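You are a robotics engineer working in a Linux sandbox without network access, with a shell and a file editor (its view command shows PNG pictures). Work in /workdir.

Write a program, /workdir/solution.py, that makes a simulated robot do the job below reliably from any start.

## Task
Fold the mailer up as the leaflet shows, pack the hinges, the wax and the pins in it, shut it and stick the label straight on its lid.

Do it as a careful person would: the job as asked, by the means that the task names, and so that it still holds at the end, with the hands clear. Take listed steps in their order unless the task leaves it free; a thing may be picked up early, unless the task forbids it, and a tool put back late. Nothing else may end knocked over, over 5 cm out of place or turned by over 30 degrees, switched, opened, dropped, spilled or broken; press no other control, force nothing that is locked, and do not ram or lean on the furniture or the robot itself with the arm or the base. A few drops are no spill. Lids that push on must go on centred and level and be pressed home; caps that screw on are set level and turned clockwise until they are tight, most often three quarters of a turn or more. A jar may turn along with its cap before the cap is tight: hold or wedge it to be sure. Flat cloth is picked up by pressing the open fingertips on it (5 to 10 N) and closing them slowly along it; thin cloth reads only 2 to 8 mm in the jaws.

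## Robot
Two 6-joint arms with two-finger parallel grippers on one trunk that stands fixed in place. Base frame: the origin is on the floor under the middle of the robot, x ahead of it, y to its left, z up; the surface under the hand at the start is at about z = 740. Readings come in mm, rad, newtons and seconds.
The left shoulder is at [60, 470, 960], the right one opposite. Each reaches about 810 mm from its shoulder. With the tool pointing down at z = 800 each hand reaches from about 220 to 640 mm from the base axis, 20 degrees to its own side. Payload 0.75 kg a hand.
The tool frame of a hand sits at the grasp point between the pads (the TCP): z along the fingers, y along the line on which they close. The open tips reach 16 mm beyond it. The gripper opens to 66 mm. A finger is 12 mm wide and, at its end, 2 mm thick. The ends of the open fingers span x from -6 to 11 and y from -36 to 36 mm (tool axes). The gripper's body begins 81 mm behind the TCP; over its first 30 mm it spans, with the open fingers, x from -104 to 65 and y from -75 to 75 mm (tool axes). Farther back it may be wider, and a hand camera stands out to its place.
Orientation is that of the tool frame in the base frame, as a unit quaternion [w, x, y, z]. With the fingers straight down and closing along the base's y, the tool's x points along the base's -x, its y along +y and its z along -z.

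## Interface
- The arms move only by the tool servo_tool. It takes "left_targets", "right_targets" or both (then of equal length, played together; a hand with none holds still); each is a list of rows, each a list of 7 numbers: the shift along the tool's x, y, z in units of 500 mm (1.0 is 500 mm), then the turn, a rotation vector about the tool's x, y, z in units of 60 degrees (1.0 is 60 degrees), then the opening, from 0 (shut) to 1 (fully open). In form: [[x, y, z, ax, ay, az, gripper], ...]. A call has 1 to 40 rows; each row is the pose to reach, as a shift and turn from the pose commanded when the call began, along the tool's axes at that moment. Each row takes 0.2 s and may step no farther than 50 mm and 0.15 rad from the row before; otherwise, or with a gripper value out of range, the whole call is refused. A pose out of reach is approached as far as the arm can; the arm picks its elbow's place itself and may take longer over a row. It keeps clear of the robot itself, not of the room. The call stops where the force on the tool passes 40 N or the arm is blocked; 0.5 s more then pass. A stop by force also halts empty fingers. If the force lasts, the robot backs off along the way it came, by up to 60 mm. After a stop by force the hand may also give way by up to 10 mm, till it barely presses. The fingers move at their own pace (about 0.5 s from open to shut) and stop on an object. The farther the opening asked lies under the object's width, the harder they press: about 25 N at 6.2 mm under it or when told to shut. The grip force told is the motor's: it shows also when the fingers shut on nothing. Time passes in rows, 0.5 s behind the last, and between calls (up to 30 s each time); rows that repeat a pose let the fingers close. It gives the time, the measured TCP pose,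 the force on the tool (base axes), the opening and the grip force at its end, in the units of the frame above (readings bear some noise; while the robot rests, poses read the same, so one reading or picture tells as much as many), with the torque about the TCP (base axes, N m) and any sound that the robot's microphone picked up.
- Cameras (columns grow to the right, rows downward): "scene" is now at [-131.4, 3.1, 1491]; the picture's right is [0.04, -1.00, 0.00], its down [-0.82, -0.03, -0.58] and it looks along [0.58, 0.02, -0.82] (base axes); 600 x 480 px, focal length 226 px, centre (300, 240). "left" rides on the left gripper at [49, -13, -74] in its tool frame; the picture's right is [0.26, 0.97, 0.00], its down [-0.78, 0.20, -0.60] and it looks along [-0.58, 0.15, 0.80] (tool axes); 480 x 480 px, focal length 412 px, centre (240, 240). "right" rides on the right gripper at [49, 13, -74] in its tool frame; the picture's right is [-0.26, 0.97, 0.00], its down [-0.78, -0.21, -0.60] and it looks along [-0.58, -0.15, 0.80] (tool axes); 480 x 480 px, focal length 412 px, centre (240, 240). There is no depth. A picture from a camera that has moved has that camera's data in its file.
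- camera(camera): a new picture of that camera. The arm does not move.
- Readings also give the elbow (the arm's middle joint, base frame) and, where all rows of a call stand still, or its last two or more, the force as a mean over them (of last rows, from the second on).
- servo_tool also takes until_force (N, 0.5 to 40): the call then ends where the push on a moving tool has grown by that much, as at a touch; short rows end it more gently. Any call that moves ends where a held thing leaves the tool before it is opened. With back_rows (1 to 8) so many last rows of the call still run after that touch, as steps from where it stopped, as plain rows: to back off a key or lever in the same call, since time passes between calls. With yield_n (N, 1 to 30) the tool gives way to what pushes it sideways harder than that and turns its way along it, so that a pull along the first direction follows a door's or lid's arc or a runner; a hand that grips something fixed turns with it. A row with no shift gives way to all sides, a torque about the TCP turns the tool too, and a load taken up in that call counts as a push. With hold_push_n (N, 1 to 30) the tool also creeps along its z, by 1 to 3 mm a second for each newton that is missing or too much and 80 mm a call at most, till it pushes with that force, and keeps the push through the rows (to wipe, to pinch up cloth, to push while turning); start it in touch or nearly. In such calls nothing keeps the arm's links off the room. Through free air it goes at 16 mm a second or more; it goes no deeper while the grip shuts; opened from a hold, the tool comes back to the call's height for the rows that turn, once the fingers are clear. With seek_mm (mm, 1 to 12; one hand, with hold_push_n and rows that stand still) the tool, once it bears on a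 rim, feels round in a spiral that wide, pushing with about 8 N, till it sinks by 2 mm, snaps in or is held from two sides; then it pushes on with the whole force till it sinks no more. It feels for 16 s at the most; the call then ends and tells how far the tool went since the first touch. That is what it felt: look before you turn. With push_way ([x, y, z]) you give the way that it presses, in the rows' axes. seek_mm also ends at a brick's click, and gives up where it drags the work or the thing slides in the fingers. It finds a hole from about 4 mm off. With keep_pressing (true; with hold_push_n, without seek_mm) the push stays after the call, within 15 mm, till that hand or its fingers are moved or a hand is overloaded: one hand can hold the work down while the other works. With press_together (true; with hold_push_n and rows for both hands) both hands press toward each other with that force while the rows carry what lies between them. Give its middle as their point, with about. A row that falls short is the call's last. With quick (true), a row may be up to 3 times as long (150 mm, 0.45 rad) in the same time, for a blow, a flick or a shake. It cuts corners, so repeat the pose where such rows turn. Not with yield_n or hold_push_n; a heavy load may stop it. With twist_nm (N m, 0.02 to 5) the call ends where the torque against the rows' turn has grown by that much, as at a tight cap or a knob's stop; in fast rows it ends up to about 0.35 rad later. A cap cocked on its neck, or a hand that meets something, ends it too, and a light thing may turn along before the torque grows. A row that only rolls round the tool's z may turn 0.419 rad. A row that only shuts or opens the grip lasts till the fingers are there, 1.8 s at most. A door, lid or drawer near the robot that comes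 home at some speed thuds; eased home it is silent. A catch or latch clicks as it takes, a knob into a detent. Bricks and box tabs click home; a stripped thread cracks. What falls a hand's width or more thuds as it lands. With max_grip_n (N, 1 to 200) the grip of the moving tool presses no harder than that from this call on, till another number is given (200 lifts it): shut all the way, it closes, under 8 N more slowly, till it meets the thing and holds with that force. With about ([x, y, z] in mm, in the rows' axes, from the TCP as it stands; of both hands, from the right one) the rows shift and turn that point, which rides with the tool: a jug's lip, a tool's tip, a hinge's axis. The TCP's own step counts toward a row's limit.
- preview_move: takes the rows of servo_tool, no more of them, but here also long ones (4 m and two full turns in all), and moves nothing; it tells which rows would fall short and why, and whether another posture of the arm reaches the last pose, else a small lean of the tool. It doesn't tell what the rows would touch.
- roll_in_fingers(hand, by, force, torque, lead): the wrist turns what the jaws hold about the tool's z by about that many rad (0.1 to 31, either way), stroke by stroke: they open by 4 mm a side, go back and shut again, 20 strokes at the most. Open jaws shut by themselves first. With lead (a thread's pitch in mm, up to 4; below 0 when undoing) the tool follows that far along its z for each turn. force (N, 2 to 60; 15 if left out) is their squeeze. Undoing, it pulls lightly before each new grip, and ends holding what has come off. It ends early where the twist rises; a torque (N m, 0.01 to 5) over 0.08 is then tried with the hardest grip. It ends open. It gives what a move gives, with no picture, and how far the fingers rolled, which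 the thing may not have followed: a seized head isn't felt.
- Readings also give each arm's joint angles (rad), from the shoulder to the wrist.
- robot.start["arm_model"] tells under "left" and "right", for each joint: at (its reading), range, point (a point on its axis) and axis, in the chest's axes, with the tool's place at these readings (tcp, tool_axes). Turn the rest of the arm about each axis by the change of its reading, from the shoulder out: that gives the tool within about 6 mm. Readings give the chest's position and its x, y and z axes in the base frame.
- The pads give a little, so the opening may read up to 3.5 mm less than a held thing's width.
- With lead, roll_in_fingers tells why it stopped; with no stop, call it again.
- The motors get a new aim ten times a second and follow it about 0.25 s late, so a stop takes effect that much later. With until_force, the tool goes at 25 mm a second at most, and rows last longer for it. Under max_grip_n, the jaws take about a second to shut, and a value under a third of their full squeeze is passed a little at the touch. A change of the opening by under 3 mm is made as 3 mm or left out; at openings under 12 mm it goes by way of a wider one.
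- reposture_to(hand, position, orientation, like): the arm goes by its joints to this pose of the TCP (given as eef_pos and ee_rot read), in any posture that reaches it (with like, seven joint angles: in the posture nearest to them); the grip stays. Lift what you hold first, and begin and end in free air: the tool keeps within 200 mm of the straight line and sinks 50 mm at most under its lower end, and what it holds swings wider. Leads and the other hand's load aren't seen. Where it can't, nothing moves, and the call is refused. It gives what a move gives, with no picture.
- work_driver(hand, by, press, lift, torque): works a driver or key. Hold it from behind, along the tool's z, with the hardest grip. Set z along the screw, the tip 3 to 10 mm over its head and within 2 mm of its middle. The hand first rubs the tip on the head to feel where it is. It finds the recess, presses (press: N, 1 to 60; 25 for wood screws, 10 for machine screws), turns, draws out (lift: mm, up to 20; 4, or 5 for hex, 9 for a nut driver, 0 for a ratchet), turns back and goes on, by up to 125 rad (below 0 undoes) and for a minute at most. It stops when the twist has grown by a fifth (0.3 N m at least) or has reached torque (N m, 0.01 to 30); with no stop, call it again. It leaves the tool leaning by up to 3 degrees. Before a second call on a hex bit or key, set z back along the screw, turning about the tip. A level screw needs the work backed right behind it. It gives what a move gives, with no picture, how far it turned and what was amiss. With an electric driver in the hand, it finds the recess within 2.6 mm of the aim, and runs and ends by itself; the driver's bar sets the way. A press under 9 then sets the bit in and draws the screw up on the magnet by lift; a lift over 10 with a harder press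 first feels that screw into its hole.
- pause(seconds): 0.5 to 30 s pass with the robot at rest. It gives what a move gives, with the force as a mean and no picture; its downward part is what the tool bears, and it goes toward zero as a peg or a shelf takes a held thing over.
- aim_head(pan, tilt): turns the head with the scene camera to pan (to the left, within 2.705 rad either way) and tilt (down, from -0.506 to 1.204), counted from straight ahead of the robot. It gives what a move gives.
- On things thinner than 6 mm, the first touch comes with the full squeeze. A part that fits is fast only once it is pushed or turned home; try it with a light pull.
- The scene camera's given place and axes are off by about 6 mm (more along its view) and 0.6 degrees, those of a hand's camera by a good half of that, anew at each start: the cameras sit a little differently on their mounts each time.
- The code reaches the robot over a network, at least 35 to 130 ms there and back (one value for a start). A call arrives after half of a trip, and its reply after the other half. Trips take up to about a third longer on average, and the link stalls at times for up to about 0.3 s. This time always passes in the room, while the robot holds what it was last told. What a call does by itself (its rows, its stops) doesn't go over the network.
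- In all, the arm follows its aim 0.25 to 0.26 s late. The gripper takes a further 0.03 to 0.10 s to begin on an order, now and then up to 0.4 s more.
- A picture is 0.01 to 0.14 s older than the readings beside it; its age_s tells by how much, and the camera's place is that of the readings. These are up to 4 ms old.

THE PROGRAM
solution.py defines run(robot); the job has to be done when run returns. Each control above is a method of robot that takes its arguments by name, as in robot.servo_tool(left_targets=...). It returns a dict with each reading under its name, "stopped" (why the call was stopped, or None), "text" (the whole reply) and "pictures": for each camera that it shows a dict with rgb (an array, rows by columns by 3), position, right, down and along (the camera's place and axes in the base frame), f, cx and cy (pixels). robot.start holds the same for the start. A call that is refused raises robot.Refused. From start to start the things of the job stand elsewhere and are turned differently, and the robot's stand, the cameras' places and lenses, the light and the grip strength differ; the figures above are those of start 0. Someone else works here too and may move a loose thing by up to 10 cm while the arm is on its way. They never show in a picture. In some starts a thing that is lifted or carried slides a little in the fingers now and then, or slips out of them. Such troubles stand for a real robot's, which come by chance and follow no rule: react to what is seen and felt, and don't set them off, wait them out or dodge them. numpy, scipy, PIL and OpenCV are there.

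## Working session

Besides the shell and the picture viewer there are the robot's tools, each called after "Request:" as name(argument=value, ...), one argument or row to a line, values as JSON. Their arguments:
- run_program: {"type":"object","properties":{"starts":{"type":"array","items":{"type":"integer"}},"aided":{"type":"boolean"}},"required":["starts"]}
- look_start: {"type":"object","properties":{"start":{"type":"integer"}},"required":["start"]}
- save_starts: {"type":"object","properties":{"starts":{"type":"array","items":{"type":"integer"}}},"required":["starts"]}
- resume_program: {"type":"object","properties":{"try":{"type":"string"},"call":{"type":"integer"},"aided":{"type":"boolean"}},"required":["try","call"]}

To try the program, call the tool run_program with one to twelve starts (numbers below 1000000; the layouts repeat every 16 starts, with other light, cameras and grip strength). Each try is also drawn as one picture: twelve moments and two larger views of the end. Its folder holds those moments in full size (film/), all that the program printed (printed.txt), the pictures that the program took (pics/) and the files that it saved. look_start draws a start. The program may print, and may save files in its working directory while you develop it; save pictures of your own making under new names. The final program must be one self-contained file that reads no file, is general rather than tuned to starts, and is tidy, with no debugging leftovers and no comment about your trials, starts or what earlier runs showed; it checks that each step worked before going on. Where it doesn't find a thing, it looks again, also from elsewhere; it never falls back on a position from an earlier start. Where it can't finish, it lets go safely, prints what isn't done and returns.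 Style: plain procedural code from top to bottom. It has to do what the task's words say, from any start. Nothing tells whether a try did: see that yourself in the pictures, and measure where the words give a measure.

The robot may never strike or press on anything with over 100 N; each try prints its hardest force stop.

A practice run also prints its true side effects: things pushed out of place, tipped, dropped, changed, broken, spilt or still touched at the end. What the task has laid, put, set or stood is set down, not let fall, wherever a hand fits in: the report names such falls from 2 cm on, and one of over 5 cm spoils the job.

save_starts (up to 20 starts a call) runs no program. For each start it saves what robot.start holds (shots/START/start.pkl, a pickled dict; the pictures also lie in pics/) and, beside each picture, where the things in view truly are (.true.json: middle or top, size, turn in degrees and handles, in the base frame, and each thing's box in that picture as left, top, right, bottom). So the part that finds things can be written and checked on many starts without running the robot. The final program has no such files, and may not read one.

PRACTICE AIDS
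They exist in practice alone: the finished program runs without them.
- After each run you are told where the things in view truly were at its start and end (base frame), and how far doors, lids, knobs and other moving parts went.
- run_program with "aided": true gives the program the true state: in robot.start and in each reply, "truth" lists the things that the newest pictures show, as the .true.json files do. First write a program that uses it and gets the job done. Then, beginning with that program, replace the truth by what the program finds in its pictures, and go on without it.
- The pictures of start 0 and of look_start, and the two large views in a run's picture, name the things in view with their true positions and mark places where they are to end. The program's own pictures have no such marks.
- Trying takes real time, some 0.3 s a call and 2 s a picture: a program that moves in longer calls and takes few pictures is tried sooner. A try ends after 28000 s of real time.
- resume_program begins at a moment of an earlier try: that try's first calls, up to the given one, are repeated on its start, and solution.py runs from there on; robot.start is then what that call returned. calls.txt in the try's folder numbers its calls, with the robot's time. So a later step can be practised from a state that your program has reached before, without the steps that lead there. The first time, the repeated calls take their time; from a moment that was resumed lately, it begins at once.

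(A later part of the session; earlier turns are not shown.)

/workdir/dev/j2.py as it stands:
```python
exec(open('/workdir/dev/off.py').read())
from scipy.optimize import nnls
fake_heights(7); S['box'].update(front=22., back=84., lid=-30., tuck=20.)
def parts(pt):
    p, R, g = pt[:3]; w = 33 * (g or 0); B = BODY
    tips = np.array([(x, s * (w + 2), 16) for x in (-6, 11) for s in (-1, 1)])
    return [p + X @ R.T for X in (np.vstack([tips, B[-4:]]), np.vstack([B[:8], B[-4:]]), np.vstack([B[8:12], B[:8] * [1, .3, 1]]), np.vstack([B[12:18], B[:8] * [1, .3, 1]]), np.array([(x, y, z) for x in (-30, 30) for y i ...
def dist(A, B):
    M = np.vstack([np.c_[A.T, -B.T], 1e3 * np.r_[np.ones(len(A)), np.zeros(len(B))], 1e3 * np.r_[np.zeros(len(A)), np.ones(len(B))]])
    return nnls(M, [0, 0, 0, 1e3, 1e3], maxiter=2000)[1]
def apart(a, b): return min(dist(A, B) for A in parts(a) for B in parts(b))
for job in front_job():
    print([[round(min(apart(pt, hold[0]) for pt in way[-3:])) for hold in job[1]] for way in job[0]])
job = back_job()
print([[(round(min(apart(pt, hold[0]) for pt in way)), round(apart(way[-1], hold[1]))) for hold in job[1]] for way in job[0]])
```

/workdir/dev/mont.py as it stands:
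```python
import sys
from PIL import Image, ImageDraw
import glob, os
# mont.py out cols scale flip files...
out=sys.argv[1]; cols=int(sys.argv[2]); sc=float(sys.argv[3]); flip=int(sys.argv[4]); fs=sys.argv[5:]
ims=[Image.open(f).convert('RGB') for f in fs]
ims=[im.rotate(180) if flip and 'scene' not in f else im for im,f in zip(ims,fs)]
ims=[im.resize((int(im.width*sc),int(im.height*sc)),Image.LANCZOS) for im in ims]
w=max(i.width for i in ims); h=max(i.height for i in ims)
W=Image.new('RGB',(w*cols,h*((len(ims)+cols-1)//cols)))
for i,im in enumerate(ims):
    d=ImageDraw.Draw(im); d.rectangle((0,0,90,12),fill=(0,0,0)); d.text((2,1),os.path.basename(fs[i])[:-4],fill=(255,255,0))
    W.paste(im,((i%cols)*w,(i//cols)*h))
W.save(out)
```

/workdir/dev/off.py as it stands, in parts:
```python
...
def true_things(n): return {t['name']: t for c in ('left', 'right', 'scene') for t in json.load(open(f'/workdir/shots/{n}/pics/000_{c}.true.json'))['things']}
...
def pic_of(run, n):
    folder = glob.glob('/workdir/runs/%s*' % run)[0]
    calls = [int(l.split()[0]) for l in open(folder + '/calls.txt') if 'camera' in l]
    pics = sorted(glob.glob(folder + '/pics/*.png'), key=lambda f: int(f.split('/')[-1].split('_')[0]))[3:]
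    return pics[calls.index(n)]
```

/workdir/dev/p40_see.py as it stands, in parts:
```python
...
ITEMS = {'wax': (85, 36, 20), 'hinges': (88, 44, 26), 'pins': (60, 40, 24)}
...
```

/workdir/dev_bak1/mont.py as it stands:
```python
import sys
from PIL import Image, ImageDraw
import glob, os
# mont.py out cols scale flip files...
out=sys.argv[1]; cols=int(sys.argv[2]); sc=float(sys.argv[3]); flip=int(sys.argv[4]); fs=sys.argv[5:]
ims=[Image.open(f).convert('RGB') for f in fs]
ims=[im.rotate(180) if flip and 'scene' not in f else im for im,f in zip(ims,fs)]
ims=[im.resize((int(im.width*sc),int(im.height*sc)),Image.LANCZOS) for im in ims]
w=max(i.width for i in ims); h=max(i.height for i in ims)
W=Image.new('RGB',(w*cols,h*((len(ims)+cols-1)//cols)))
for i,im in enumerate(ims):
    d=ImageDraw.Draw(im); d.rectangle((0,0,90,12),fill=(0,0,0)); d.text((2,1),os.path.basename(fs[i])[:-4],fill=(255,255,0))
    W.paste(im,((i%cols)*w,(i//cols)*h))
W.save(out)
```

```bash
cd /workdir; python dev/sm.py 117_start33 611 700 w,by | grep -v "out of reach" | cut -c1-220 | head -60; cat dev/sm.py | head -30
```

```text
== 117_start33 seen l [-5.1 -0.9 0.4] 3 (398 164 89) li-34 
611 SQUARE_UP front, back by left 0.00 
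616 w j l [-88 -1 45] [ 7 -1 -5] F [-2 -3 12] g35/0 | [ 1 -5] 0 seen l [-4.6 -0.3 0.4] 3 (398 164 89) fr85 ba83 by right 0.48 
635 w m r [-224 23 11] [ 0 -1 1] F [-2 2 2] g0/0 l [ 32 -15 2] [ 2 -1 0] F [-4 -5 18] g0/0 | [ 0 -5] 0 Sr3N[-2 -3 -1] (398 168 90) o-58 t-9 i-106 
659 w m r [-79 22 58] [-1 -2 0] F [ 0 -1 16] g0/0 l [ 36 -14 2] [6 0 0] F [ 0 -2 20] g0/0 | [ 4 -5] 1 o-59 i-109 
662 w m r [-77 23 58] [ 1 -1 0] F [ 2 -2 15] g0/0 l [-77 -23 89] [0 1 0] F [3 4 2] g66/0 | [ 4 -5] 1 o-61 t-9 i-109 
667 w m r [-77 24 58] [1 0 0] F [ 0 -2 15] g0/0 l [-91 -19 45] [-4 5 -1] F [3 4 2] g66/0 | [ 3 -5] 1 o-61 t-9 i-109 
669 w m r [-77 24 58] [1 0 0] F [ 0 -1 16] g0/0 l [-92 -20 46] [-4 4 -1] F [3 3 2] g66/0 | [ 3 -5] 1 o-61 t-9 i-110 
671 w m r [-77 22 57] [ 1 -2 -1] F [ 4 -4 15] g0/0 l [-98 -20 42] [-11 4 7] F [-7 -3 13] g45/6 | [ 3 -5] 1 o-61 t-9 i-110 
673 w m r [-131 24 100] [-1 0 -2] F [ 4 -3 -4] g0/0 l [-90 -19 32] [-3 5 -2] F [-1 -1 3] g42/1 | [32 -1] 1 o-31 i-99 
675 w m r [-132 25 100] [-2 1 -2] F [ 3 -2 -4] g0/0 l [-93 -19 24] [-3 5 -2] F [4 6 1] g36/0 | [46 0] 2 o-19 t-3 i-81 
677 w m r [-132 25 101] [-2 1 -1] F [ 4 -4 -3] g0/0 l [-95 -20 16] [ 4 4 -5] F [4 5 3] g12/0 | [59 -5] 2 o-14 i-79 
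679 w j r [-132 25 101] [-2 1 -1] F [ 3 -3 -4] g0/0 l [-95 -21 16] [ 4 3 -5] F [5 6 2] g2/33 | [ 63 -11] 0 o-13 i-85 
681 w m r [-132 25 101] [-2 1 -1] F [ 3 -3 -3] g0/0 l [-95 -22 22] [ 4 2 -6] F [-3 -5 -3] g6/1 | [ 62 -13] -1 o-17 i-94 
683 w m r [-79 23 73] [-1 -1 1] F [-4 3 2] g0/0 l [-95 -22 22] [ 4 2 -6] F [-3 -5 -2] g6/1 | [ 62 -13] -1 o-17 i-94 
686 w m r [-78 23 60] [ 0 -1 2] F [-4 4 2] g0/0 l [-95 -22 22] [ 5 2 -6] F [-2 -5 -2] g6/1 | [ 62 -13] -1 o-18 i-93 
688 w m r [-86 29 38] [ -8 5 -20] F [-1 1 3] g0/0 l [-95 -22 22] [ 4 2 -6] F [-3 -4 -3] g6/0 | [ 62 -13] -1 o-18 i-93 
690 w m r [-88 31 33] [-10 7 -25] F [-1 -1 3] g0/0 l [-95 -22 22] [ 5 2 -6] F [-2 -4 -2] g6/0 | [ 62 -14] -1 o-18 i-94 
692 w m r [-91 32 27] [-13 8 -31] F [-1 0 4] g0/0 l [-95 -22 22] [ 5 2 -6] F [-1 -3 -2] g6/0 | [ 63 -14] -1 o-18 i-94 
694 w m r [-93 33 22] [-15 9 -36] F [-2 -1 3] g0/0 l [-94 -22 22] [ 5 2 -6] F [-2 -2 -3] g6/1 | [ 63 -14] -1 o-18 i-94 
696 w m r [-96 34 14] [-18 10 -44] F [ 0 -1 2] g0/0 l [-94 -22 22] [ 5 2 -6] F [-3 -4 -2] g6/0 | [ 63 -15] -1 o-18 i-94 
698 w m r [-99 35 8] [-21 11 -50] F [0 0 1] g0/0 l [-94 -22 23] [ 5 2 -6] F [-3 -4 -2] g6/1 | [ 63 -15] -1 o-18 i-94 
700 w m r [-102 37 3] [-24 13 -55] F [-1 0 1] g0/0 l [-94 -22 23] [ 5 2 -5] F [-3 -2 -2] g6/1 | [ 63 -15] -1 o-18 i-94
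import sys, re, glob
# sm.py run-glob from to : compact log
pat = sys.argv[1]; a = sys.argv[2] if len(sys.argv) > 2 else '0'; b = sys.argv[3] if len(sys.argv) > 3 else '99999'; keep = sys.argv[4] if len(sys.argv) > 4 else ''
for r in sorted(glob.glob('/workdir/runs/' + pat)):
    out, last, on = [], {}, False
    for l in open(r + '/log.txt'):
        m = re.match(r' *(\d+) +(.*)', l)
        if not m:
            if on: out.append(l.rstrip())
            continue
        n, t = int(m[1]), re.sub(' +', ' ', m[2])
        on = on or (n >= int(a) if a.isdigit() else re.match(a, t))
        if on and (n > int(b) if b.isdigit() else re.match(b, t)): break
        w = t.split()[0]
        def delta(t):
            def f(m):
                old = last.get(m[1]); v = int(m[3])
                if m[2] == '?' or (old is not None and abs(old - v) < 4): return ''
                if w != 'stroke': last[m[1]] = v
                return ' %s%d' % (m[1][:2] if m[1][-1] not in '+-' else m[1], v)
            return re.sub(r' ([a-z]+[-+]?)([:?])(-?\d+)', f, t)
        if w in ('seen', 'UNSEEN', 'stroke'): t = delta(t)
        if not on: continue
        if w in ('end', 'route', 'grip', 'item', 'w', 'by', 'X') and w not in keep.split(','): continue
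        if w == 'seen' and 'err' not in keep: t = re.sub(r'seen . \[[^]]*\] \[[^]]*\] ', '=', t)
        if w == 'slide': t = re.sub(r'slide (.)\w+ \d+ ([lr ]+) (\S+) \[ *(\S+) +(\S+) +(\S+) *\]', lambda m: '%s%s%s>%.0f,%.0f,%.0f' % (m[1], m[2].replace(' ', ''), m[3], *map(float, m.groups()[3:])), t)
        if w == 'stroke': t = re.sub(r'stroke (\S+) (.) e (\[.*?\]) F (\[.*?\]) g \d+ \d+', r'S\2\1\3', t).replace('[ ', '[')
        t = t.replace('the force on the tool passed its limit at', '').replace('(the readings are from after the stop); the commanded pose is now the measured one', '').replace('stopped in ', '').replace('; the commanded pose is now the measured one', '')
        if w.isupper() and len(w) > 2: t = '\n%d ' % n + re.sub(r" t=\d+|['\[\]]", '', t)[:28]
        elif w == 'w' or 'nl' in keep: t = '\n%d ' % n + t
```

```bash
cd /workdir; cat dev/off.py dev/k2.py; sed -n 1,143p dev/p90_pack.py
```

```text
import pickle, sys, time, json, glob
exec(open('/workdir/solution.py').read())
from PIL import Image
class Fake:
    Refused = KeyboardInterrupt
    def __init__(s, n): s.start = pickle.load(open(f'/workdir/shots/{n}/start.pkl', 'rb')); s.pics = s.start['pictures']
    def camera(s, camera): return dict(s.start, pictures=s.pics)
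def true_things(n): return {t['name']: t for c in ('left', 'right', 'scene') for t in json.load(open(f'/workdir/shots/{n}/pics/000_{c}.true.json'))['things']}
def fake_heights(n):
    begin(Fake(n)); T = S['T'] = true_things(n); m = T['mailer']
    S['box'] = dict({k: 0.0 for k in PANELS}, x=m['centre'][0], y=m['centre'][1], yaw=np.radians(m['yaw']))
    view = look('scene'); map_things(view); H = np.zeros(MAP_X.shape, np.float32)
    def put(c, size, yaw, h):
        P = np.array([(a * size[0] / 2, b * size[1] / 2, 0) for a, b in ((1, 1), (1, -1), (-1, -1), (-1, 1))]) @ rot_z(np.radians(yaw)).T + [c[0], c[1], 0]
        cv2.fillPoly(H, [np.round(cells(P)).astype(np.int32)], h)
    table, card = table_and_card(view)
    for k in ('hinges', 'wax', 'pins'): put(T[k]['centre'], T[k]['size'], T[k]['yaw'], T[k]['size'][2])
    L = T['label']; d = rot_z(np.radians(L['yaw']))[:, 1]
    put(L['centre'] + 48 * d, (120, 118), L['yaw'], 76); put(L['centre'], (90, 70), L['yaw'], 76)
    white = cv2.morphologyEx(((from_above(view, view['light']) > 140) & ~table & ~card & (MAP_X > 560) & (H == 0) & (np.abs(MAP_Y - 100) < 420)).astype(np.uint8), cv2.MORPH_OPEN, np.ones((3, 3)))
    k, lab, st, _ = cv2.connectedComponentsWithStats(white)
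    for i in range(1, k):
        if st[i, 4] > 600:
            hull = cv2.convexHull(np.argwhere(lab == i)[:, ::-1].astype(np.int32)); cv2.fillPoly(H, [hull], 300)
            x0 = MAP_X[lab == i].min()
            if x0 < 800: H[(MAP_X > x0 + 10) & (MAP_Y > -50) & (MAP_Y < 300)] = 300
    S['heights'] = cv2.dilate(H, disk(2))
    return view
def draw(im, box, col):
    for k, sh in SHAPES.items():
        R, p = placed(k, box); cv2.polylines(im, [np.round(cells(np.c_[sh, np.zeros(len(sh))] @ R.T + p)).astype(np.int32)], True, col, 1)
def montage(tiles, cols=4, name='m.png'):
    while len(tiles) % cols: tiles.append(0 * tiles[0])
    Image.fromarray(np.vstack([np.hstack(tiles[i:i + cols]) for i in range(0, len(tiles), cols)])).save('/workdir/' + name)
def load(f):
    j = json.load(open(f[:-4] + '.json')); rgb = cv2.GaussianBlur(np.asarray(Image.open(f).convert('RGB'), np.float32), (0, 0), 0.7) + 4
    g = (np.array(j['position']), pic_axes(j)); name = f[:-4].split('_')[-1]
    v = dict(name=name, rgb=rgb, f=j['f'], centre=np.array([j['cx'], j['cy']]) - 0.5, given=g, joints=None)
    if name != 'scene':
        R = g[1] @ S['mount'][name][1].T; v['joints'] = ik(name, g[0] - R @ S['mount'][name][0], R)
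    return prepared(v)
def overlay(v, box, col=(255, 0, 0), im=None):
    im = np.ascontiguousarray(v['rgb'].clip(0, 255).astype(np.uint8)) if im is None else im
    for k, sh in SHAPES.items():
        R, p = placed(k, box); cv2.polylines(im, [np.round(project(v, np.c_[sh, np.zeros(len(sh))] @ R.T + p).clip(-3000, 3000) * 16).astype(np.int32)], True, col, 1, cv2.LINE_AA, 4)
    return im
class NoRobot: start = None; Refused = KeyboardInterrupt
def log(*a): print(*a)

def pic_of(run, n):
    folder = glob.glob('/workdir/runs/%s*' % run)[0]
    calls = [int(l.split()[0]) for l in open(folder + '/calls.txt') if 'camera' in l]
    pics = sorted(glob.glob(folder + '/pics/*.png'), key=lambda f: int(f.split('/')[-1].split('_')[0]))[3:]
    return pics[calls.index(n)]
import sys
exec(open('/workdir/dev/off.py').read())
np.set_printoptions(precision=2, suppress=True)
def state_at(run, n):
    folder = glob.glob('/workdir/runs/%s*' % run)[0]
    restore(NoRobot, run, max(k for k in (int(f.split('_')[-1][:-4]) for f in glob.glob(folder + '/mark_*.pkl')) if k <= n))
    S['robot'] = Fake(0)
def holds_here():
    return [(k[0], ''.join(h[0] for h in hs), round(float(s[0]), 2)) for k, hs, s in slide_holds(here()) if s[0] < 1.3]
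if __name__ == '__main__':
  tiles = []
  for run, n in (('117_start32', 190), ('117_start42', 187), ('117_start40', 447), ('117_start36', 760), ('117_start38', 861)):
    state_at(run, n); print(run, here(), {k: round(v) for k, v in S['box'].items() if abs(v) > 2 and k in PANELS}); print('  ', holds_here())
    im = np.dstack([S['heights'].clip(0, 100) * 2.5, S['bulk'].clip(0, 100) * 2.5, S['table'] * 120]).astype(np.uint8).copy(); draw(im, S['box'], (255, 255, 255)); tiles.append(im[::-1, ::-1])
    if run[-2:] in ('36', '38'): print('  roll', job_strain(roll_job('+'), GRID[::1, ::2, ::2].reshape(-1, 3)).min())
  montage(tiles, 3)


SLOTS = {'wax': 0, 'hinges': -45, 'pins': 46}


def item_searches(name):
    """Where to look for a small box: where it was last, where the scene camera shows its colour, in the mailer, then all over."""
    if name in S['items']:
        yield S['items'][name][0][:2]
    for h in HANDS:
        park(h)
    yield from item_spots(look('scene'), name)
    yield here()[0, :2]
    yield from (np.array([x, y]) for y in (430, 580, 280, 130) for x in (320, 450, 580))


def find_item(name):
    """Finds a small box by the left hand's camera from straight above it."""
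    park('right')
    for target in item_searches(name):
        for _ in range(3):
            item, miss = item_in(look_down('left', np.r_[target, TABLE + 20], 260), name)
            if item is None:
                break
            if miss < 3.2 + 3 * in_mailer(item) and np.linalg.norm(item[0][:2] - target) < 45:
                S['items'][name] = item
                return item
            target = item[0][:2]
    raise Failed('the %s cannot be found' % name)


def grasp_at(place, size, R):
    """The fingertips round a small box, with the tool turned by R in the box's own frame."""
    return at([*place[:2], TABLE + place[3] + size[2] - 12], rot_z(place[2]) @ R, grip=(size[1] + 18) / 66)


def ease(*points):
    return max(strain('left', np.array([p, p + 70 * UP]), np.array([R, R]), heights=False) for p, R, *_ in points)


def low_over(size):
    """A rule for travel that carries a small box no higher than the things on the way ask for."""
    heights, points = S['heights'].copy(), rims(S['box'])[0]
    column, row = np.round(cells(points)).astype(int).T
    np.maximum.at(heights, (row, column), points[:, 2] - TABLE)
    heights = cv2.dilate(np.maximum(heights, 26), disk(10))
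    parts = np.vstack([BODY, [(x, y, 30 + size[2] - 26) for x in (-40, 0, 40) for y in (-20, 20)]])
    return lambda p, R: (TABLE + 16 + height_at(p + parts @ R.T, heights) - (p + parts @ R.T)[:, 2]).max()


def shift_item(name, item, grasp, target):
    """Takes a small box from one way point to another. Where it has been moved or is lost on the way, the hand just rises."""
    h, size = 'left', item[1]
    travel(h, shifted(grasp, 45 * UP))
    settle(h)
    view, top = look(h), item_corners(*item)[:4]
    inside = project(view, np.vstack([top.mean(0), 0.6 * top.mean(0) + 0.4 * top]))
    if np.nanmean(sample(item_mask(view, name, 50).astype(np.float32), inside)) < 0.7:
        return
    move(h, grasp, step=10)
    settle(h)
    if abs(jaws(h, 0, 12) - size[1]) < 6:
        target = with_grip(target, 0)
        travel(h, shifted(target, 62 * UP), lift=low_over(size))
        for height in (28, 0):
            settle(h)
            if S['reply'][h + '_gripper_width'] > size[1] - 8:
                move(h, shifted(target, height * UP), step=7)
        S['items'][name] = np.r_[where(h)[:2], item[0][2] + np.arctan2(*(target[1] @ grasp[1].T)[1::-1, 0]), 0], size
    jaws(h, size[1] + 5)
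    move(h, at(where(h) + 75 * UP, aimed(h)[1]), step=10)


def draw_nearer(item):
    """Presses the fingertips on a small box that cannot be taken where it lies, and drags it toward the middle of the hand's reach."""
    top = item_corners(*item)[:4].mean(0)
    x, y, _ = shoulder('left') - top
    R = lean(np.degrees(np.arctan2(y, x)), np.interp(np.hypot(x, y), (400, 620), (85, 52)), 180)
    drag({'left': [at(top + k * np.sign(np.hypot(x, y) - 400) * unit([x, y, 0]), R, np.array([6.0, 0, 16]), 0) for k in range(0, 91, 15)]})
    lift_off('left')


def set_aside(name, item):
    """Sets a small box down on a free spot at the left, if there is one."""
    for h in HANDS:
        park(h)
    map_things(look('scene'))
    reach, (place, size) = np.hypot(MAP_X - 60, MAP_Y - 470), item
    free = (cv2.erode(S['free'] * S['table'], disk(15)) > 0) & (reach > 270) & (reach < 520) & (MAP_Y > 480)
    if free.any():
        k = np.where(free, np.minimum(MAP_Y, 640) - 0.4 * np.abs(MAP_X - 400), -np.inf).argmax()
        turns = [(rot_z(half) @ turn([0, 1, 0], pitch) @ DOWN, abs(pitch) / 100) for half in (0, np.pi) for pitch in (0, -15, 15, -30, 30)]
        R, _ = min(turns, key=lambda option: max(ease(grasp_at(place, size, option[0])), 0.5) + option[1])
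        targets = [(grasp_at((MAP_X.flat[k], MAP_Y.flat[k], yaw, 0), size, R), abs(np.sin(yaw)) / 2) for yaw in np.radians(range(0, 360, 15))]
        target, _ = min(targets, key=lambda option: max(ease(option[0]), 0.6) + option[1] + 9 * (ease(option[0]) > 0.95))
        if ease(grasp_at(place, size, R), target) < 1:
            shift_item(name, item, grasp_at(place, size, R), target)
        elif not in_mailer(item):
            draw_nearer(item)


def clear_table():
    """Sets the small boxes that lie near the blank farther left, so that it has room to turn."""
    for name in ITEMS:
        find_item(name)
    for name in sorted(ITEMS, key=lambda name: -S['items'][name][0][1]):
        for _ in range(3):
            if S['items'][name][0][1] < 470:
                set_aside(name, S['items'][name])
                find_item(name)


def slot_ways(name, size):
    """A small box in the jaws, set down across the mailer's floor."""
    return [[at([SLOTS[name], 2, size[2] - 10], lean(-90, elevation, roll), grip=0)] for elevation, roll in ((90, 0), (80, 0), (70, 0), (70, 180))]


def pack_job():
    return [[sum(ways, []) for ways in zip(*[slot_ways(name, ITEMS[name]) for name in SLOTS])], 'left']


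def packed(name):
    corners = in_box_frame(item_corners(*S['items'][name]))
    return abs(corners[:, 0].mean() - SLOTS[name]) < 10 and np.abs(corners[:, 1]).max() < 55


def pack(name):
    """Puts a small box into its slot, and looks whether it lies there."""
    for tries in range(6):
        place, size = item = find_item(name)
        if packed(name):
            return
        if tries:
            locate('left')
        bring([pack_job()], [tuck_job(), shut_job(), label_job()])
        pairs = [(grasp_at(place, size, rot_z(half) @ way[0][1]), room(way)[0]) for way in slot_ways(name, size) for half in (-np.pi / 2, np.pi / 2)]
        try:
            grasp, target = min(pairs, key=lambda pair: ease(*pair))
            park('right')
            shift_item(name, item, grasp, target) if ease(grasp) < 1 else set_aside(name, item)
        except (Bumped, S['robot'].Refused):
            back_out()
    raise Failed('the %s could not be packed' % name)
```

```bash
cd /workdir; awk '$1>=560 && $1<=662' runs/117_start33/log.txt | grep -v "out of reach" | cut -c1-260; for s in 34 35 36 37 38 39; do grep -h "stroke" runs/117_start$s/log.txt | grep "o[-+]:" | cut -c1-200 | head -2; done
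```

```text
 563  seen l [-4.4 -0.2  0. ] 3 (410 26 90) front:85 back:72 lid:-33 tuck:19 fe-:84 be-:89 i-?16 fe+:-6 be+:89 i+:16 | i+-8
 563  FOLD_EAR ['front ear+'] t=1567
 563   by left 0.64
 583   stroke 1N l e [ 1 -3  1] F [3 2 2] g 0 26 (410 26 90) front:76 back:72 lid?-33 tuck?19 fe-:84 be-:89 i-?16 fe+:146 be+:89 i+:16
 595  seen l [-3.6 -0.2 -0.1] 3 (408 23 90) front:76 back:72 lid:-33 tuck:19 fe-?84 be-:89 i-?16 fe+:87 be+:89 i+:16 
 595  ROLL_SIDE ['-', '+'] t=1669
 597   route 10 [395. 165.  90.]
 597   slide jaws 26 l 10/10 [395. 165.  90.]
 600   grip l 2.1 17.1
 611   seen l [-5.1 -0.9  0.4] 3 (398 164 89) front:76 back:74 lid:-34 tuck:18 fe-:84 be-:89 i-?16 fe+:87 be+:89 i+:16 
 611   SQUARE_UP ['front', 'back'] t=1717
 611    by left 0.00
 616    w j l [-88  -1  45] [ 7 -1 -5] F [-2 -3 12] g35/0 | [ 1 -5] 0
 623   seen l [-4.6 -0.3  0.4] 3 (398 164 89) front:85 back:83 lid:-34 tuck:18 fe-:84 be-:89 i-:16 fe+:87 be+:89 i+?16 
 623   by right 0.48
 635   w m r [-224   23   11] [ 0 -1  1] F [-2  2  2] g0/0 l [ 32 -15   2] [ 2 -1  0] F [-4 -5 18] g0/0 | [ 0 -5] 0
 657   stroke 3N r e [-2 -3 -1] F [-2  1  2] g 0 0 (398 168 90) front:84 back:82 lid:-34 tuck?18 fe-:84 be-:89 o-:58 t-:9 i-:106 fe+:87 be+:89 i+:16
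 659   w m r [-79  22  58] [-1 -2  0] F [ 0 -1 16] g0/0 l [ 36 -14   2] [6 0 0] F [ 0 -2 20] g0/0 | [ 4 -5] 1 o-59 i-109
 662   w m r [-77  23  58] [ 1 -1  0] F [ 2 -2 15] g0/0 l [-77 -23  89] [0 1 0] F [3 4 2] g66/0 | [ 4 -5] 1 o-61 t-9 i-109
 765   stroke 5N r e [-1  0 -3] F [ 3 -1  1] g 0 25 (399 171 90) front:85 back:80 lid:-34 tuck?22 fe-?85 be-?83 o-:84 t-:71 i-:34 fe+:85 be+:88 i+?19
 861   stroke 5N l e [ 1 -2  0] F [ 0 -2  0] g 0 26 (388 -109 82) front:88 back?88 lid?-33 tuck?22 i-:93 fe+:89 be+:89 o+:84 t+:58 i+:32
 735   stroke 4N r e [-2 -3 -3] F [2 0 0] g 0 17 (420 193 83) front:87 back:81 lid:-34 tuck?23 fe-:89 be-:88 o-:84 t-:62 i-:34 fe+:88 be+:89 i+?18
 823   stroke 3N l e [ 2  2 -2] F [0 1 0] g 0 15 (348 -40 83) front:88 back?88 lid?-34 tuck?20 i-:94 fe+:89 be+:89 o+:88 t+:67 i+:29
 712   stroke 6N r e [-2  1 -5] F [ 5 -1 -1] g 0 22 (399 201 83) front:85 back?82 lid:-33 tuck:20 fe-?87 be-?85 o-:83 t-:67 i-:37 fe+:86 be+:88 i+:18
 781   stroke 7N r e [ 2  2 -2] F [0 4 4] g 0 0 (385 202 90) front:87 back:81 lid:-33 tuck?22 fe-:89 be-?83 o-:88 t-:54 i-:44 fe+:86 be+:88 i+:18
 875   stroke 5N l e [ 1 -3  0] F [2 1 2] g 0 22 (343 -47 90) front:88 back?88 lid?-32 tuck?22 i-:98 fe+:89 be+:89 o+:86 t+:59 i+:29
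 813   stroke 7N r e [1 2 0] F [-2  2  9] g 0 19 (410 217 82) front:87 back?84 lid:-36 tuck?22 fe-:89 be-:89 o-:87 t-:42 i-:41 fe+:88 be+:88 i+:18
 771   stroke 4N r e [-3 -3 -2] F [-1  0 -2] g 0 22 (427 167 91) front:85 back:81 lid:-33 tuck?16 fe-:88 be-:87 o-:80 t-:65 i-:33 fe+:76 be+:79 i+:18
 866   stroke 3N l e [ 2  0 -2] F [ 0 -1 -1] g 0 20 (354 -78 82) front:88 back?88 lid?-34 tuck?19 i-:92 fe+:89 be+:90 o+:85 t+:59 i+:36
```

```bash
cd /workdir; cat > dev/q1.py <<'E'
import sys
exec(open('/workdir/dev/off.py').read())
import subprocess
run = sys.argv[1]
folder = glob.glob('/workdir/runs/%s*' % run)[0]
calls = [int(l.split()[0]) for l in open(folder + '/calls.txt') if 'camera' in l]
sel = [pic_of(run, min(calls, key=lambda c: abs(c - int(n)))) for n in sys.argv[2:]]
print(sel)
subprocess.run(['python', 'dev/mont.py', 'm.png', str(min(3, len(sel))), '1', '0'] + sel)
E
python dev/q1.py 117_start33 635 657 659 662 667 671; sed -n 655,662p runs/117_start33/calls.txt | cut -c1-100
```

```text
['/workdir/runs/117_start33/pics/689_left.png', '/workdir/runs/117_start33/pics/711_scene.png', '/workdir/runs/117_start33/pics/713_left.png', '/workdir/runs/117_start33/pics/716_left.png', '/workdir/runs/117_start33/pics/721_left.png', '/workdir/runs/117_start33/pics/725_left.png']
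655 1766.0 s servo_tool
656 1766.7 s servo_tool
657 1766.8 s camera
658 1767.9 s servo_tool
659 1768.0 s camera
660 1769.5 s servo_tool
661 1771.5 s servo_tool
662 1771.5 s camera
```

View /workdir/m.png

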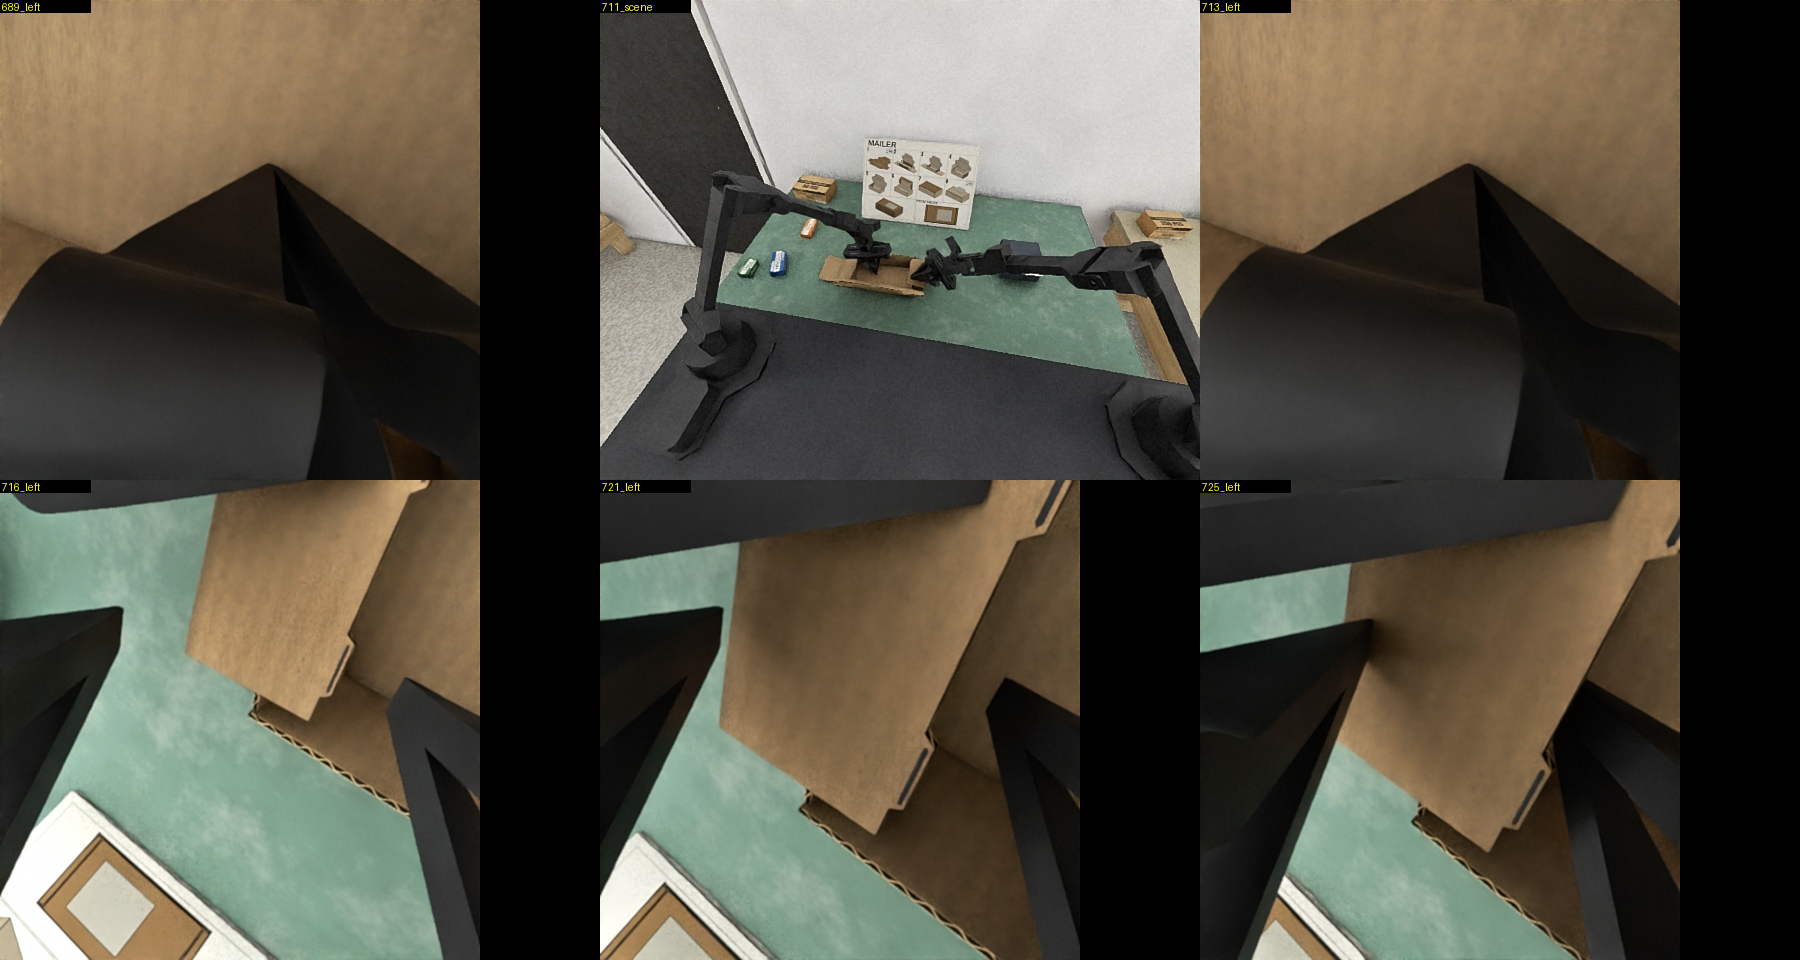

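```bash
cd /workdir; python dev/k2.py; cat dev/k3.py dev/k4.py | head -50; grep -n "def map_things" -A32 dev/p40_see.py
```

```text
117_start32 [[396.8   42.54  -0.04]] {'lid': -2, 'front ear+': 2, 'back ear+': 3, 'inner+': -3}
   [('p', 'lr', 0.88), ('p', 'lr', 0.85), ('p', 'lr', 0.85), ('f', 'l', 0.69), ('f', 'r', 1.26), ('f', 'l', 0.7), ('f', 'r', 1.22), ('f', 'l', 0.66), ('f', 'r', 1.3), ('f', 'l', 0.73), ('f', 'r', 1.25)]
117_start42 [[411.42 -21.52   0.63]] {'tuck': 25, 'inner-': 2}
   [('p', 'lr', 1.1), ('p', 'lr', 0.95), ('f', 'r', 0.82), ('f', 'r', 1.13), ('f', 'r', 0.84), ('f', 'r', 0.84)]
117_start40 [[420.04 301.96  -1.76]] {'front': 10, 'back': 75, 'lid': -30, 'tuck': 23, 'back ear-': -10, 'inner-': -3, 'back ear+': -11, 'inner+': -2}
   [('f', 'l', 1.02)]
117_start36 [[396.32 194.76   1.41]] {'front': 88, 'back': 88, 'lid': -33, 'tuck': 20, 'front ear-': 90, 'back ear-': 90, 'outer-': 90, 'top-': 90, 'inner-': 90, 'front ear+': 87, 'back ear+': 89, 'outer+': 2, 'inner+': 15}
   [('f', 'l', 0.0), ('j', 'l', 0.15), ('j', 'l', 0.17), ('j', 'l', 0.76), ('j', 'l', 0.78), ('j', 'l', 0.0), ('j', 'l', 0.0), ('j', 'l', 0.0), ('j', 'l', 0.0), ('j', 'l', 0.3), ('j', 'l', 0.33), ('j', 'l', 0.0), ('j', 'l', 0.0), ('j', 'l', 0.0), ('j', 'l', 0.31), ('j', 'l', 0.0), ('j', 'l', 0.75), ('j', 'l', 0.37), ('j', 'l', 0.37)]
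  roll 0.6668347693860451
117_start38 [[403.25 209.92   1.4 ]] {'front': 89, 'back': 88, 'lid': -36, 'tuck': 24, 'front ear-': 90, 'back ear-': 90, 'outer-': 90, 'top-': 90, 'inner-': 90, 'front ear+': 88, 'back ear+': 88, 'outer+': 3, 'top+': 7, 'inner+': 4}
   [('f', 'l', 0.0), ('j', 'l', 0.1), ('j', 'l', 0.12), ('j', 'l', 0.67), ('j', 'l', 0.7), ('j', 'l', 0.0), ('j', 'l', 0.0), ('j', 'l', 0.0), ('j', 'l', 0.0), ('j', 'l', 0.25), ('j', 'l', 0.27), ('j', 'l', 0.0), ('j', 'l', 0.0), ('j', 'l', 0.0), ('j', 'l', 0.47), ('j', 'l', 0.0), ('j', 'l', 0.96), ('j', 'l', 0.4), ('j', 'l', 0.4)]
  roll 0.6956666921799021
exec(open('/workdir/dev/k2.py').read().split("if __name__")[0])
def feasible(job, name):
    P = GRID.reshape(-1, 3); c = np.concatenate([crowding(r.reshape(-1, 3)) for r in GRID]); s = job_strain(job, P)
    bulk = S['bulk']; S['bulk'] = 0 * bulk; s0 = job_strain(job, P); S['bulk'] = bulk
    print(name)
    for lo in range(-180, 180, 30):
        m = (np.degrees(P[:, 2]) >= lo - 0.1) & (np.degrees(P[:, 2]) < lo + 29.9); out = []
        for tag, v in (('free', s0), ('bulk', s), ('crowd', np.where(c < 100, s, 9))):
            k = np.flatnonzero(m)[v[m].argmin()]
            if v[k] < 1.1: out.append('%s %.2f n%d (%.0f %.0f %.0f)' % (tag, v[k], (v[m] < 0.93).sum(), *(P[k] * [1, 1, 57.3])))
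        if out: print('  ', lo, *out)
if __name__ == '__main__':
    state_at('117_start36', 760); feasible(roll_job('+'), 'roll+')
exec(open('/workdir/dev/k3.py').read().split("if __name__ == '__main__':\n    state_at")[0])
def terms(h, way, place):
    M, o = rot_z(np.radians(place[2])), np.array([place[0], place[1], TABLE + 1.5])
    p = np.array([o + M @ w[0] for w in way]); R = np.array([M @ w[1] for w in way]); q = ik(h, p, R) - S['cal'][h][:6]; wrist = p - 200 * R[..., 2] - shoulder(h)
    over = dict(reach=(np.hypot(wrist[..., 0], wrist[..., 1]) - 500) / (80 + 0.25 * np.minimum(wrist[..., 2] + 15, 0)), far=(np.linalg.norm(wrist, axis=-1) - 530) / 60, elbow=(q[..., 2] - 2.3) / 0.5, q3=(np.abs(q[..., 3]) - 1.5) / 1.2, q4hi=(q[..., 4] - 1.6) / 0.45, q4lo=(0.8 - q[..., 4]) / 0.55, q5=(np.abs(q[..., 5]) - 2.2) / 0.65)
    return ' '.join('%s%.2f@%d' % (k, v.max(), v.argmax()) for k, v in over.items() if v.max() > 0.5) + ' =%.2f' % strain(h, p, R)
if __name__ == '__main__':
  state_at('117_start36', 760); job = roll_job('+')
  for place in ((380, 180, -90), (400, 130, -90), (400, 130, -75), (400, 130, -105)):
    print(place, [terms('right', w, place) for w in job[0]], [terms('left', w, place) for w in job[1]])
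  for place in ((380, -105, 90), (380, -45, 90), (380, 0, 90)):
    print(place, [terms('left', w, place) for w in job[0]], [terms('right', w, place) for w in job[1]])
171:def map_things(view):
172-    """Maps the table top, and how high the things round the mailer stand: small boxes, the dark label feeder, tall things."""
173-    table, card = table_and_card(view)
174-    _, blobs, stats, _ = cv2.connectedComponentsWithStats(cv2.morphologyEx(table.astype(np.uint8), cv2.MORPH_OPEN, disk(3)))
175-    green = np.isin(blobs, 1 + np.flatnonzero(stats[1:, 4] * CELL ** 2 > 60000))
176-    S['table'] = footprint(np.c_[MAP_X[green], MAP_Y[green]])
177-    small = sum((footprint(item_corners(*item)) for item in S['items'].values() if not in_mailer(item)), 0 * S['table'])
178-    known = (cv2.dilate(shadow(view, S['box']), disk(3)) > 0) | (cv2.dilate(small, disk(7)) > 0) | (card & (MAP_X < 720))
179-    things = ~table & ~known & (cv2.erode(S['table'], disk(4)) > 0) & (np.abs(MAP_Y) < 720)
180-    count, blobs, stats, _ = cv2.connectedComponentsWithStats(cv2.morphologyEx(things.astype(np.uint8), cv2.MORPH_OPEN, disk(2)))
181-    light, heights = from_above(view, view['light']), np.zeros(count, np.float32)
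182-    for k in range(1, count):
183-        area, dark = stats[k, 4] * CELL ** 2, np.mean(light[blobs == k] < 0.8 * np.median(light[table]))
184-        heights[k] = 0 if area < 900 else 76 if area > 12000 and dark > 0.4 else 300 if MAP_X[blobs == k].max() > 760 else 26
185-    heights = np.maximum(heights[blobs], np.float32(26) * (small > 0))
186-    if 'label' in S:
187-        heights[footprint(item_corners((*S['label'][:2] + 36 * rot_z(S['label'][2])[:2, 1], S['label'][2], 0), (120, 142, 75))) > 0] = 76
188-    S['heights'] = cv2.dilate(heights, disk(2))
189-    # The leaflet leans back, so a hand may come nearer to it than to its foot.
190-    wide = cv2.dilate(S['heights'] * (S['heights'] > 40), disk(5))
191-    S['bulk'] = np.where(wide > 100, np.clip(1.5 * CELL * np.cumsum(wide > 100, 0), 45, 300), np.maximum(wide, S['heights'])).astype(np.float32)
192-    S['free'] = cv2.morphologyEx(table.astype(np.uint8), cv2.MORPH_CLOSE, disk(2)) * (S['heights'] == 0)
193-
194-
195-def shadow(view, box):
196-    """The map of the table that the mailer hides from the camera."""
197-    mask, eye = np.zeros(MAP_X.shape, np.uint8), view['eye']
198-    for panel, shape in SHAPES.items():
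199-        R, p = placed(panel, box)
200-        rays = np.c_[shape, np.zeros(len(shape))] @ R.T + p - eye
201-        cv2.fillPoly(mask, [np.round(cells(eye + rays * (TABLE - eye[2]) / np.minimum(rays[:, 2:], -30)) * 16).astype(np.int32)], 1, shift=4)
202-    return mask
203-
```

View /workdir/m.png

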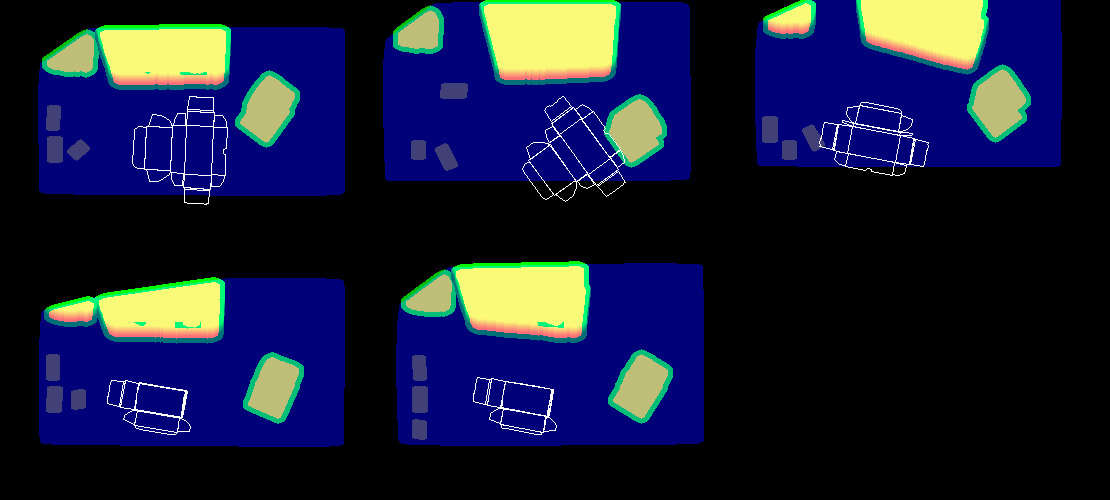

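```bash
cd /workdir; cat > dev/q2.py <<'E'
exec(open('/workdir/dev/off.py').read())
np.set_printoptions(precision=0, suppress=True)
for n in range(16):
    T = true_things(n); m, L = T['mailer'], T['label']
    print(n, np.r_[m['centre'][:2], m['yaw']], np.r_[L['centre'][:2], L['yaw']], [np.r_[T[k]['centre'][:2]] for k in ITEMS], [k for k in T if k[:6] != 'mailer' and k not in ITEMS][:6] if n == 0 else '')
E
python dev/q2.py; grep -n "^MAP_X\|^CELL\|def cells" -A2 dev/p40_see.py | head -12; for s in 32 33 34 35 36 37 38 39 40 41 42 43; do echo -n "$s: "; ls runs/117_start$s | grep mark_ | sed 's/mark_//;s/.pkl//' | sort -n | head -6 | tr '\n' ' '; grep -m1 "FOLD_BACK" runs/117_start$s/log.txt | cut -c1-20; done
```

```text
0 [345.  48.  -8.] [ 502. -200. -127.] [array([566., 404.]), array([341., 455.]), array([239., 336.])] ['label']
1 [317. 170. -66.] [ 471. -257.  -88.] [array([565., 501.]), array([385., 534.]), array([365., 408.])] 
2 [393. 126. -75.] [ 493. -284.  -55.] [array([558., 397.]), array([579., 580.]), array([452., 448.])] 
3 [448. 137. 110.] [ 379. -279.  -61.] [array([636., 245.]), array([301., 553.]), array([385., 406.])] 
4 [399.  -9.  -4.] [ 392. -232. -113.] [array([537., 420.]), array([354., 420.]), array([606., 245.])] 
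5 [ 440.  143. -162.] [ 424. -258. -106.] [array([607., 484.]), array([358., 380.]), array([469., 517.])] 
6 [ 355.  154. -102.] [ 395. -213. -122.] [array([602., 279.]), array([371., 436.]), array([589., 410.])] 
7 [ 365.   29. -107.] [ 417. -301.  -75.] [array([482., 465.]), array([320., 397.]), array([619., 186.])] 
8 [457. 205. -54.] [ 513. -208.  -53.] [array([438., 547.]), array([466., 449.]), array([391., 452.])] 
9 [417. 105.  42.] [ 400. -210.  -74.] [array([584., 463.]), array([267., 508.]), array([488., 398.])] 
10 [470. 170.  58.] [ 419. -238.  -55.] [array([370., 531.]), array([634., 501.]), array([450., 401.])] 
11 [383. 215. -45.] [ 287. -235.  -72.] [array([381., 538.]), array([301., 428.]), array([626., 502.])] 
12 [303. 180. -70.] [ 464. -220. -118.] [array([459., 424.]), array([406., 556.]), array([563., 310.])] 
13 [341. 107. -65.] [ 341. -252.  -78.] [array([355., 365.]), array([354., 450.]), array([569., 394.])] 
14 [289. 159. -90.] [ 507. -191.  -53.] [array([607., 330.]), array([263., 447.]), array([437., 402.])] 
15 [346. 159. -76.] [ 362. -245.  -95.] [array([316., 451.]), array([369., 561.]), array([492., 412.])] 
142:CELL = 4.0
143:MAP_X, MAP_Y = np.meshgrid(np.arange(0, 1000, CELL), np.arange(-640, 840, CELL), indexing='ij')
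144-
145-
146:def cells(points):
147-    """Column and row in the map of the table for points of the room."""
148-    return (np.asarray(points)[..., 1::-1] - [MAP_Y[0, 0], MAP_X[0, 0]]) / CELL
32: 0 40 117 162 190  162  FOLD_BACK ['ba
33: 0 40 90 133 178 244  178  FOLD_BACK ['ba
34: 0 39 151 195 260 286  195  FOLD_BACK ['ba
35: 0 41 99 143 259 322  143  FOLD_BACK ['ba
36: 0 38 115 158 253 353  158  FOLD_BACK ['ba
37: 0 41 75 120 299 370  120  FOLD_BACK ['ba
38: 0 40 135 181 331 441  181  FOLD_BACK ['ba
39: 0 39 114 159 301 361  159  FOLD_BACK ['ba
40: 0 39 200 244 352 447  244  FOLD_BACK ['ba
41: 0 39 91 135 289 315  135  FOLD_BACK ['ba
42: 0 39 112 158 187  158  FOLD_BACK ['ba
43: 0 42 112 157 255 282  157  FOLD_BACK ['ba
```

```bash
cd /workdir; cat dev/j4.py | head -40; for s in 34 35 37 39; do python dev/sm.py 117_start$s STICK_LABEL 99999 by,X | grep -v "out of reach" | cut -c1-900 | head -8; done
```

```text
exec(open('/workdir/dev/j2.py').read().split("for job in")[0])
S['box'].update(front=20., back=78., lid=-30., tuck=20.)
S['heights'] *= 0; S['bulk'] *= 0
def fw(u, roll, az, el=46):
    point, (edge, height) = by_crease('front', u), polar(55, 20)
    path = [(*s, 44) for s in scoop(point, edge, 11)]
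    path += [(*behind(point, [r], [a], 4), w) for r, a, w in ((40, 34, 44), (41, 50, 44), (43, 70, 30), (43, 95, 0), (43, 120, 0), (44, 137, 0), (45, 150, 0), (45, 162, 0))]
    return [by_lower_finger(p, f, lean(az, el, roll), w) for p, f, w in path]

def card(pt, states):
    out = {}
    for st in states:
        b = dict(at_origin(S['box']), **st)
        for k in ('front', 'back', 'lid', 'front ear-', 'back ear-', 'wing-', 'tuck'):
            R, p = placed(k, b); P = np.c_[SHAPES[k], np.zeros(len(SHAPES[k]))] @ R.T + p - UP * (TABLE + 1.5)
            out[k] = min([out.get(k, 99)] + [dist(A, P) for A in parts(pt)])
    return {k: round(v) for k, v in out.items() if v < 10}

places = GRID[::2, ::2, ::2].reshape(-1, 3)
print('old', (job_strain(front_job()[0], places) < 0.75).sum(), (job_strain(front_job()[0], places) < 0.9).sum())
for uh, vh, az, el, hr in ((-25, 22, 180, 65, -90), (-25, 22, 180, 72, -90), (-25, 22, 170, 68, -90), (-25, 22, 187, 68, -90)):
    hold = hold_ways([(uh, vh, az, el, [hr])])[0]
    row = []
    for up in (uh + 50, uh + 62):
        for azp in (-80, -65, -50):
            way = fw(up, -90, azp)
            st = job_strain([[way], [hold]], places)
            row.append('/'.join('%d' % apart(way[k], hold[0]) for k in (7, 8, 10)) + '(%d,%d)' % ((st < 0.75).sum(), (st < 0.9).sum()))
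        row.append('|')
    print(uh, vh, az, el, hr, card(hold[0], [dict(front=a) for a in (90, 120, 140, 162)]), *row)
== 117_start34 
1340 STICK_LABEL label [ 490.1 -281.3 -54.5] (array([-2.9, 2.7]), np.float64(0.5)) 8 peel (-135, 90, -35) (0.79, 28, 110) label off [-4.6 15.4 0. ] 8.7 ('label', array([13.9, 9.3, 91. ]), 5, 33) label off [-0.2 -2.6 0. ] 0.9 ('label', array([20.4, -3.1, 65. ]), 1, 6) label off [ 1.7 -1.1 0. ] -0.0 ('label', array([21.7, -0.8, 65. ]), 0, 5) label off [ 1.5 -2.1 0. ] 0.8 ('label', array([21.7, -1.2, 56. ]), 1, 3) 
1424 BACK_OUT 
1434 END (440 -44 66) front:89 ba
== 117_start35 
1296 STICK_LABEL label [ 378.6 -282.1 -61.1] (array([-0.4, -3.1]), np.float64(-0.1)) 8 peel (-30, -90, 35) (0.8400000000000001, 28, 110) label off [-0.3 9.7 0. ] -6.1 ('label', array([21.3, 6.2, 96. ]), -4, 30) label off [1.1 3.7 0. ] -1.6 ('label', array([20.3, 3.2, 69. ]), -1, 16) ! row 1 (right hand): the arm was blocked (hand on something outside) [] X move row 1 (right hand): the arm was blocked (hand on something outside) 
1322 BACK_OUT snap share 0.203125 X find_label the label cannot be found on its feeder X stick_label the label cannot be found on its feeder 
1351 BACK_OUT 
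1354 END (342 51 -52) front:89 ba
== 117_start37 
1413 STICK_LABEL label [ 414.4 -259.9 -105.6] (array([-9.6, -1.9]), np.float64(0.4)) 6 peel (-120, 90, 35) (0.74, 28, 110) label off [1.5 5. 0. ] -1.2 ('label', array([ 21.7, 3. , 100. ]), 1, 17) label off [0. 0.8 0. ] -0.7 ('label', array([19.5, 1. , 64. ]), -1, 6) label off [ 1.3 -0.3 0. ] 0.0 ('label', array([20.1, -1.2, 66. ]), 1, 8) label off [ 1.8 -4.1 0. ] -2.7 ('label', array([22.1, -4.3, 56. ]), -3, 3) 
1532 BACK_OUT 
1537 END (402 16 49) front:89 bac
== 117_start39 
1317 PRESS_LABEL by left 0.59 ! row 15 (right hand): the arm was blocked (hand on the other arm) [] X press_label row 15 (right hand): the arm was blocked (hand on the other arm) X stick_label row 15 (right hand): the arm was blocked (hand on the other arm) 
1319 BACK_OUT 
1330 END (340 53 -52) front:89 ba
```

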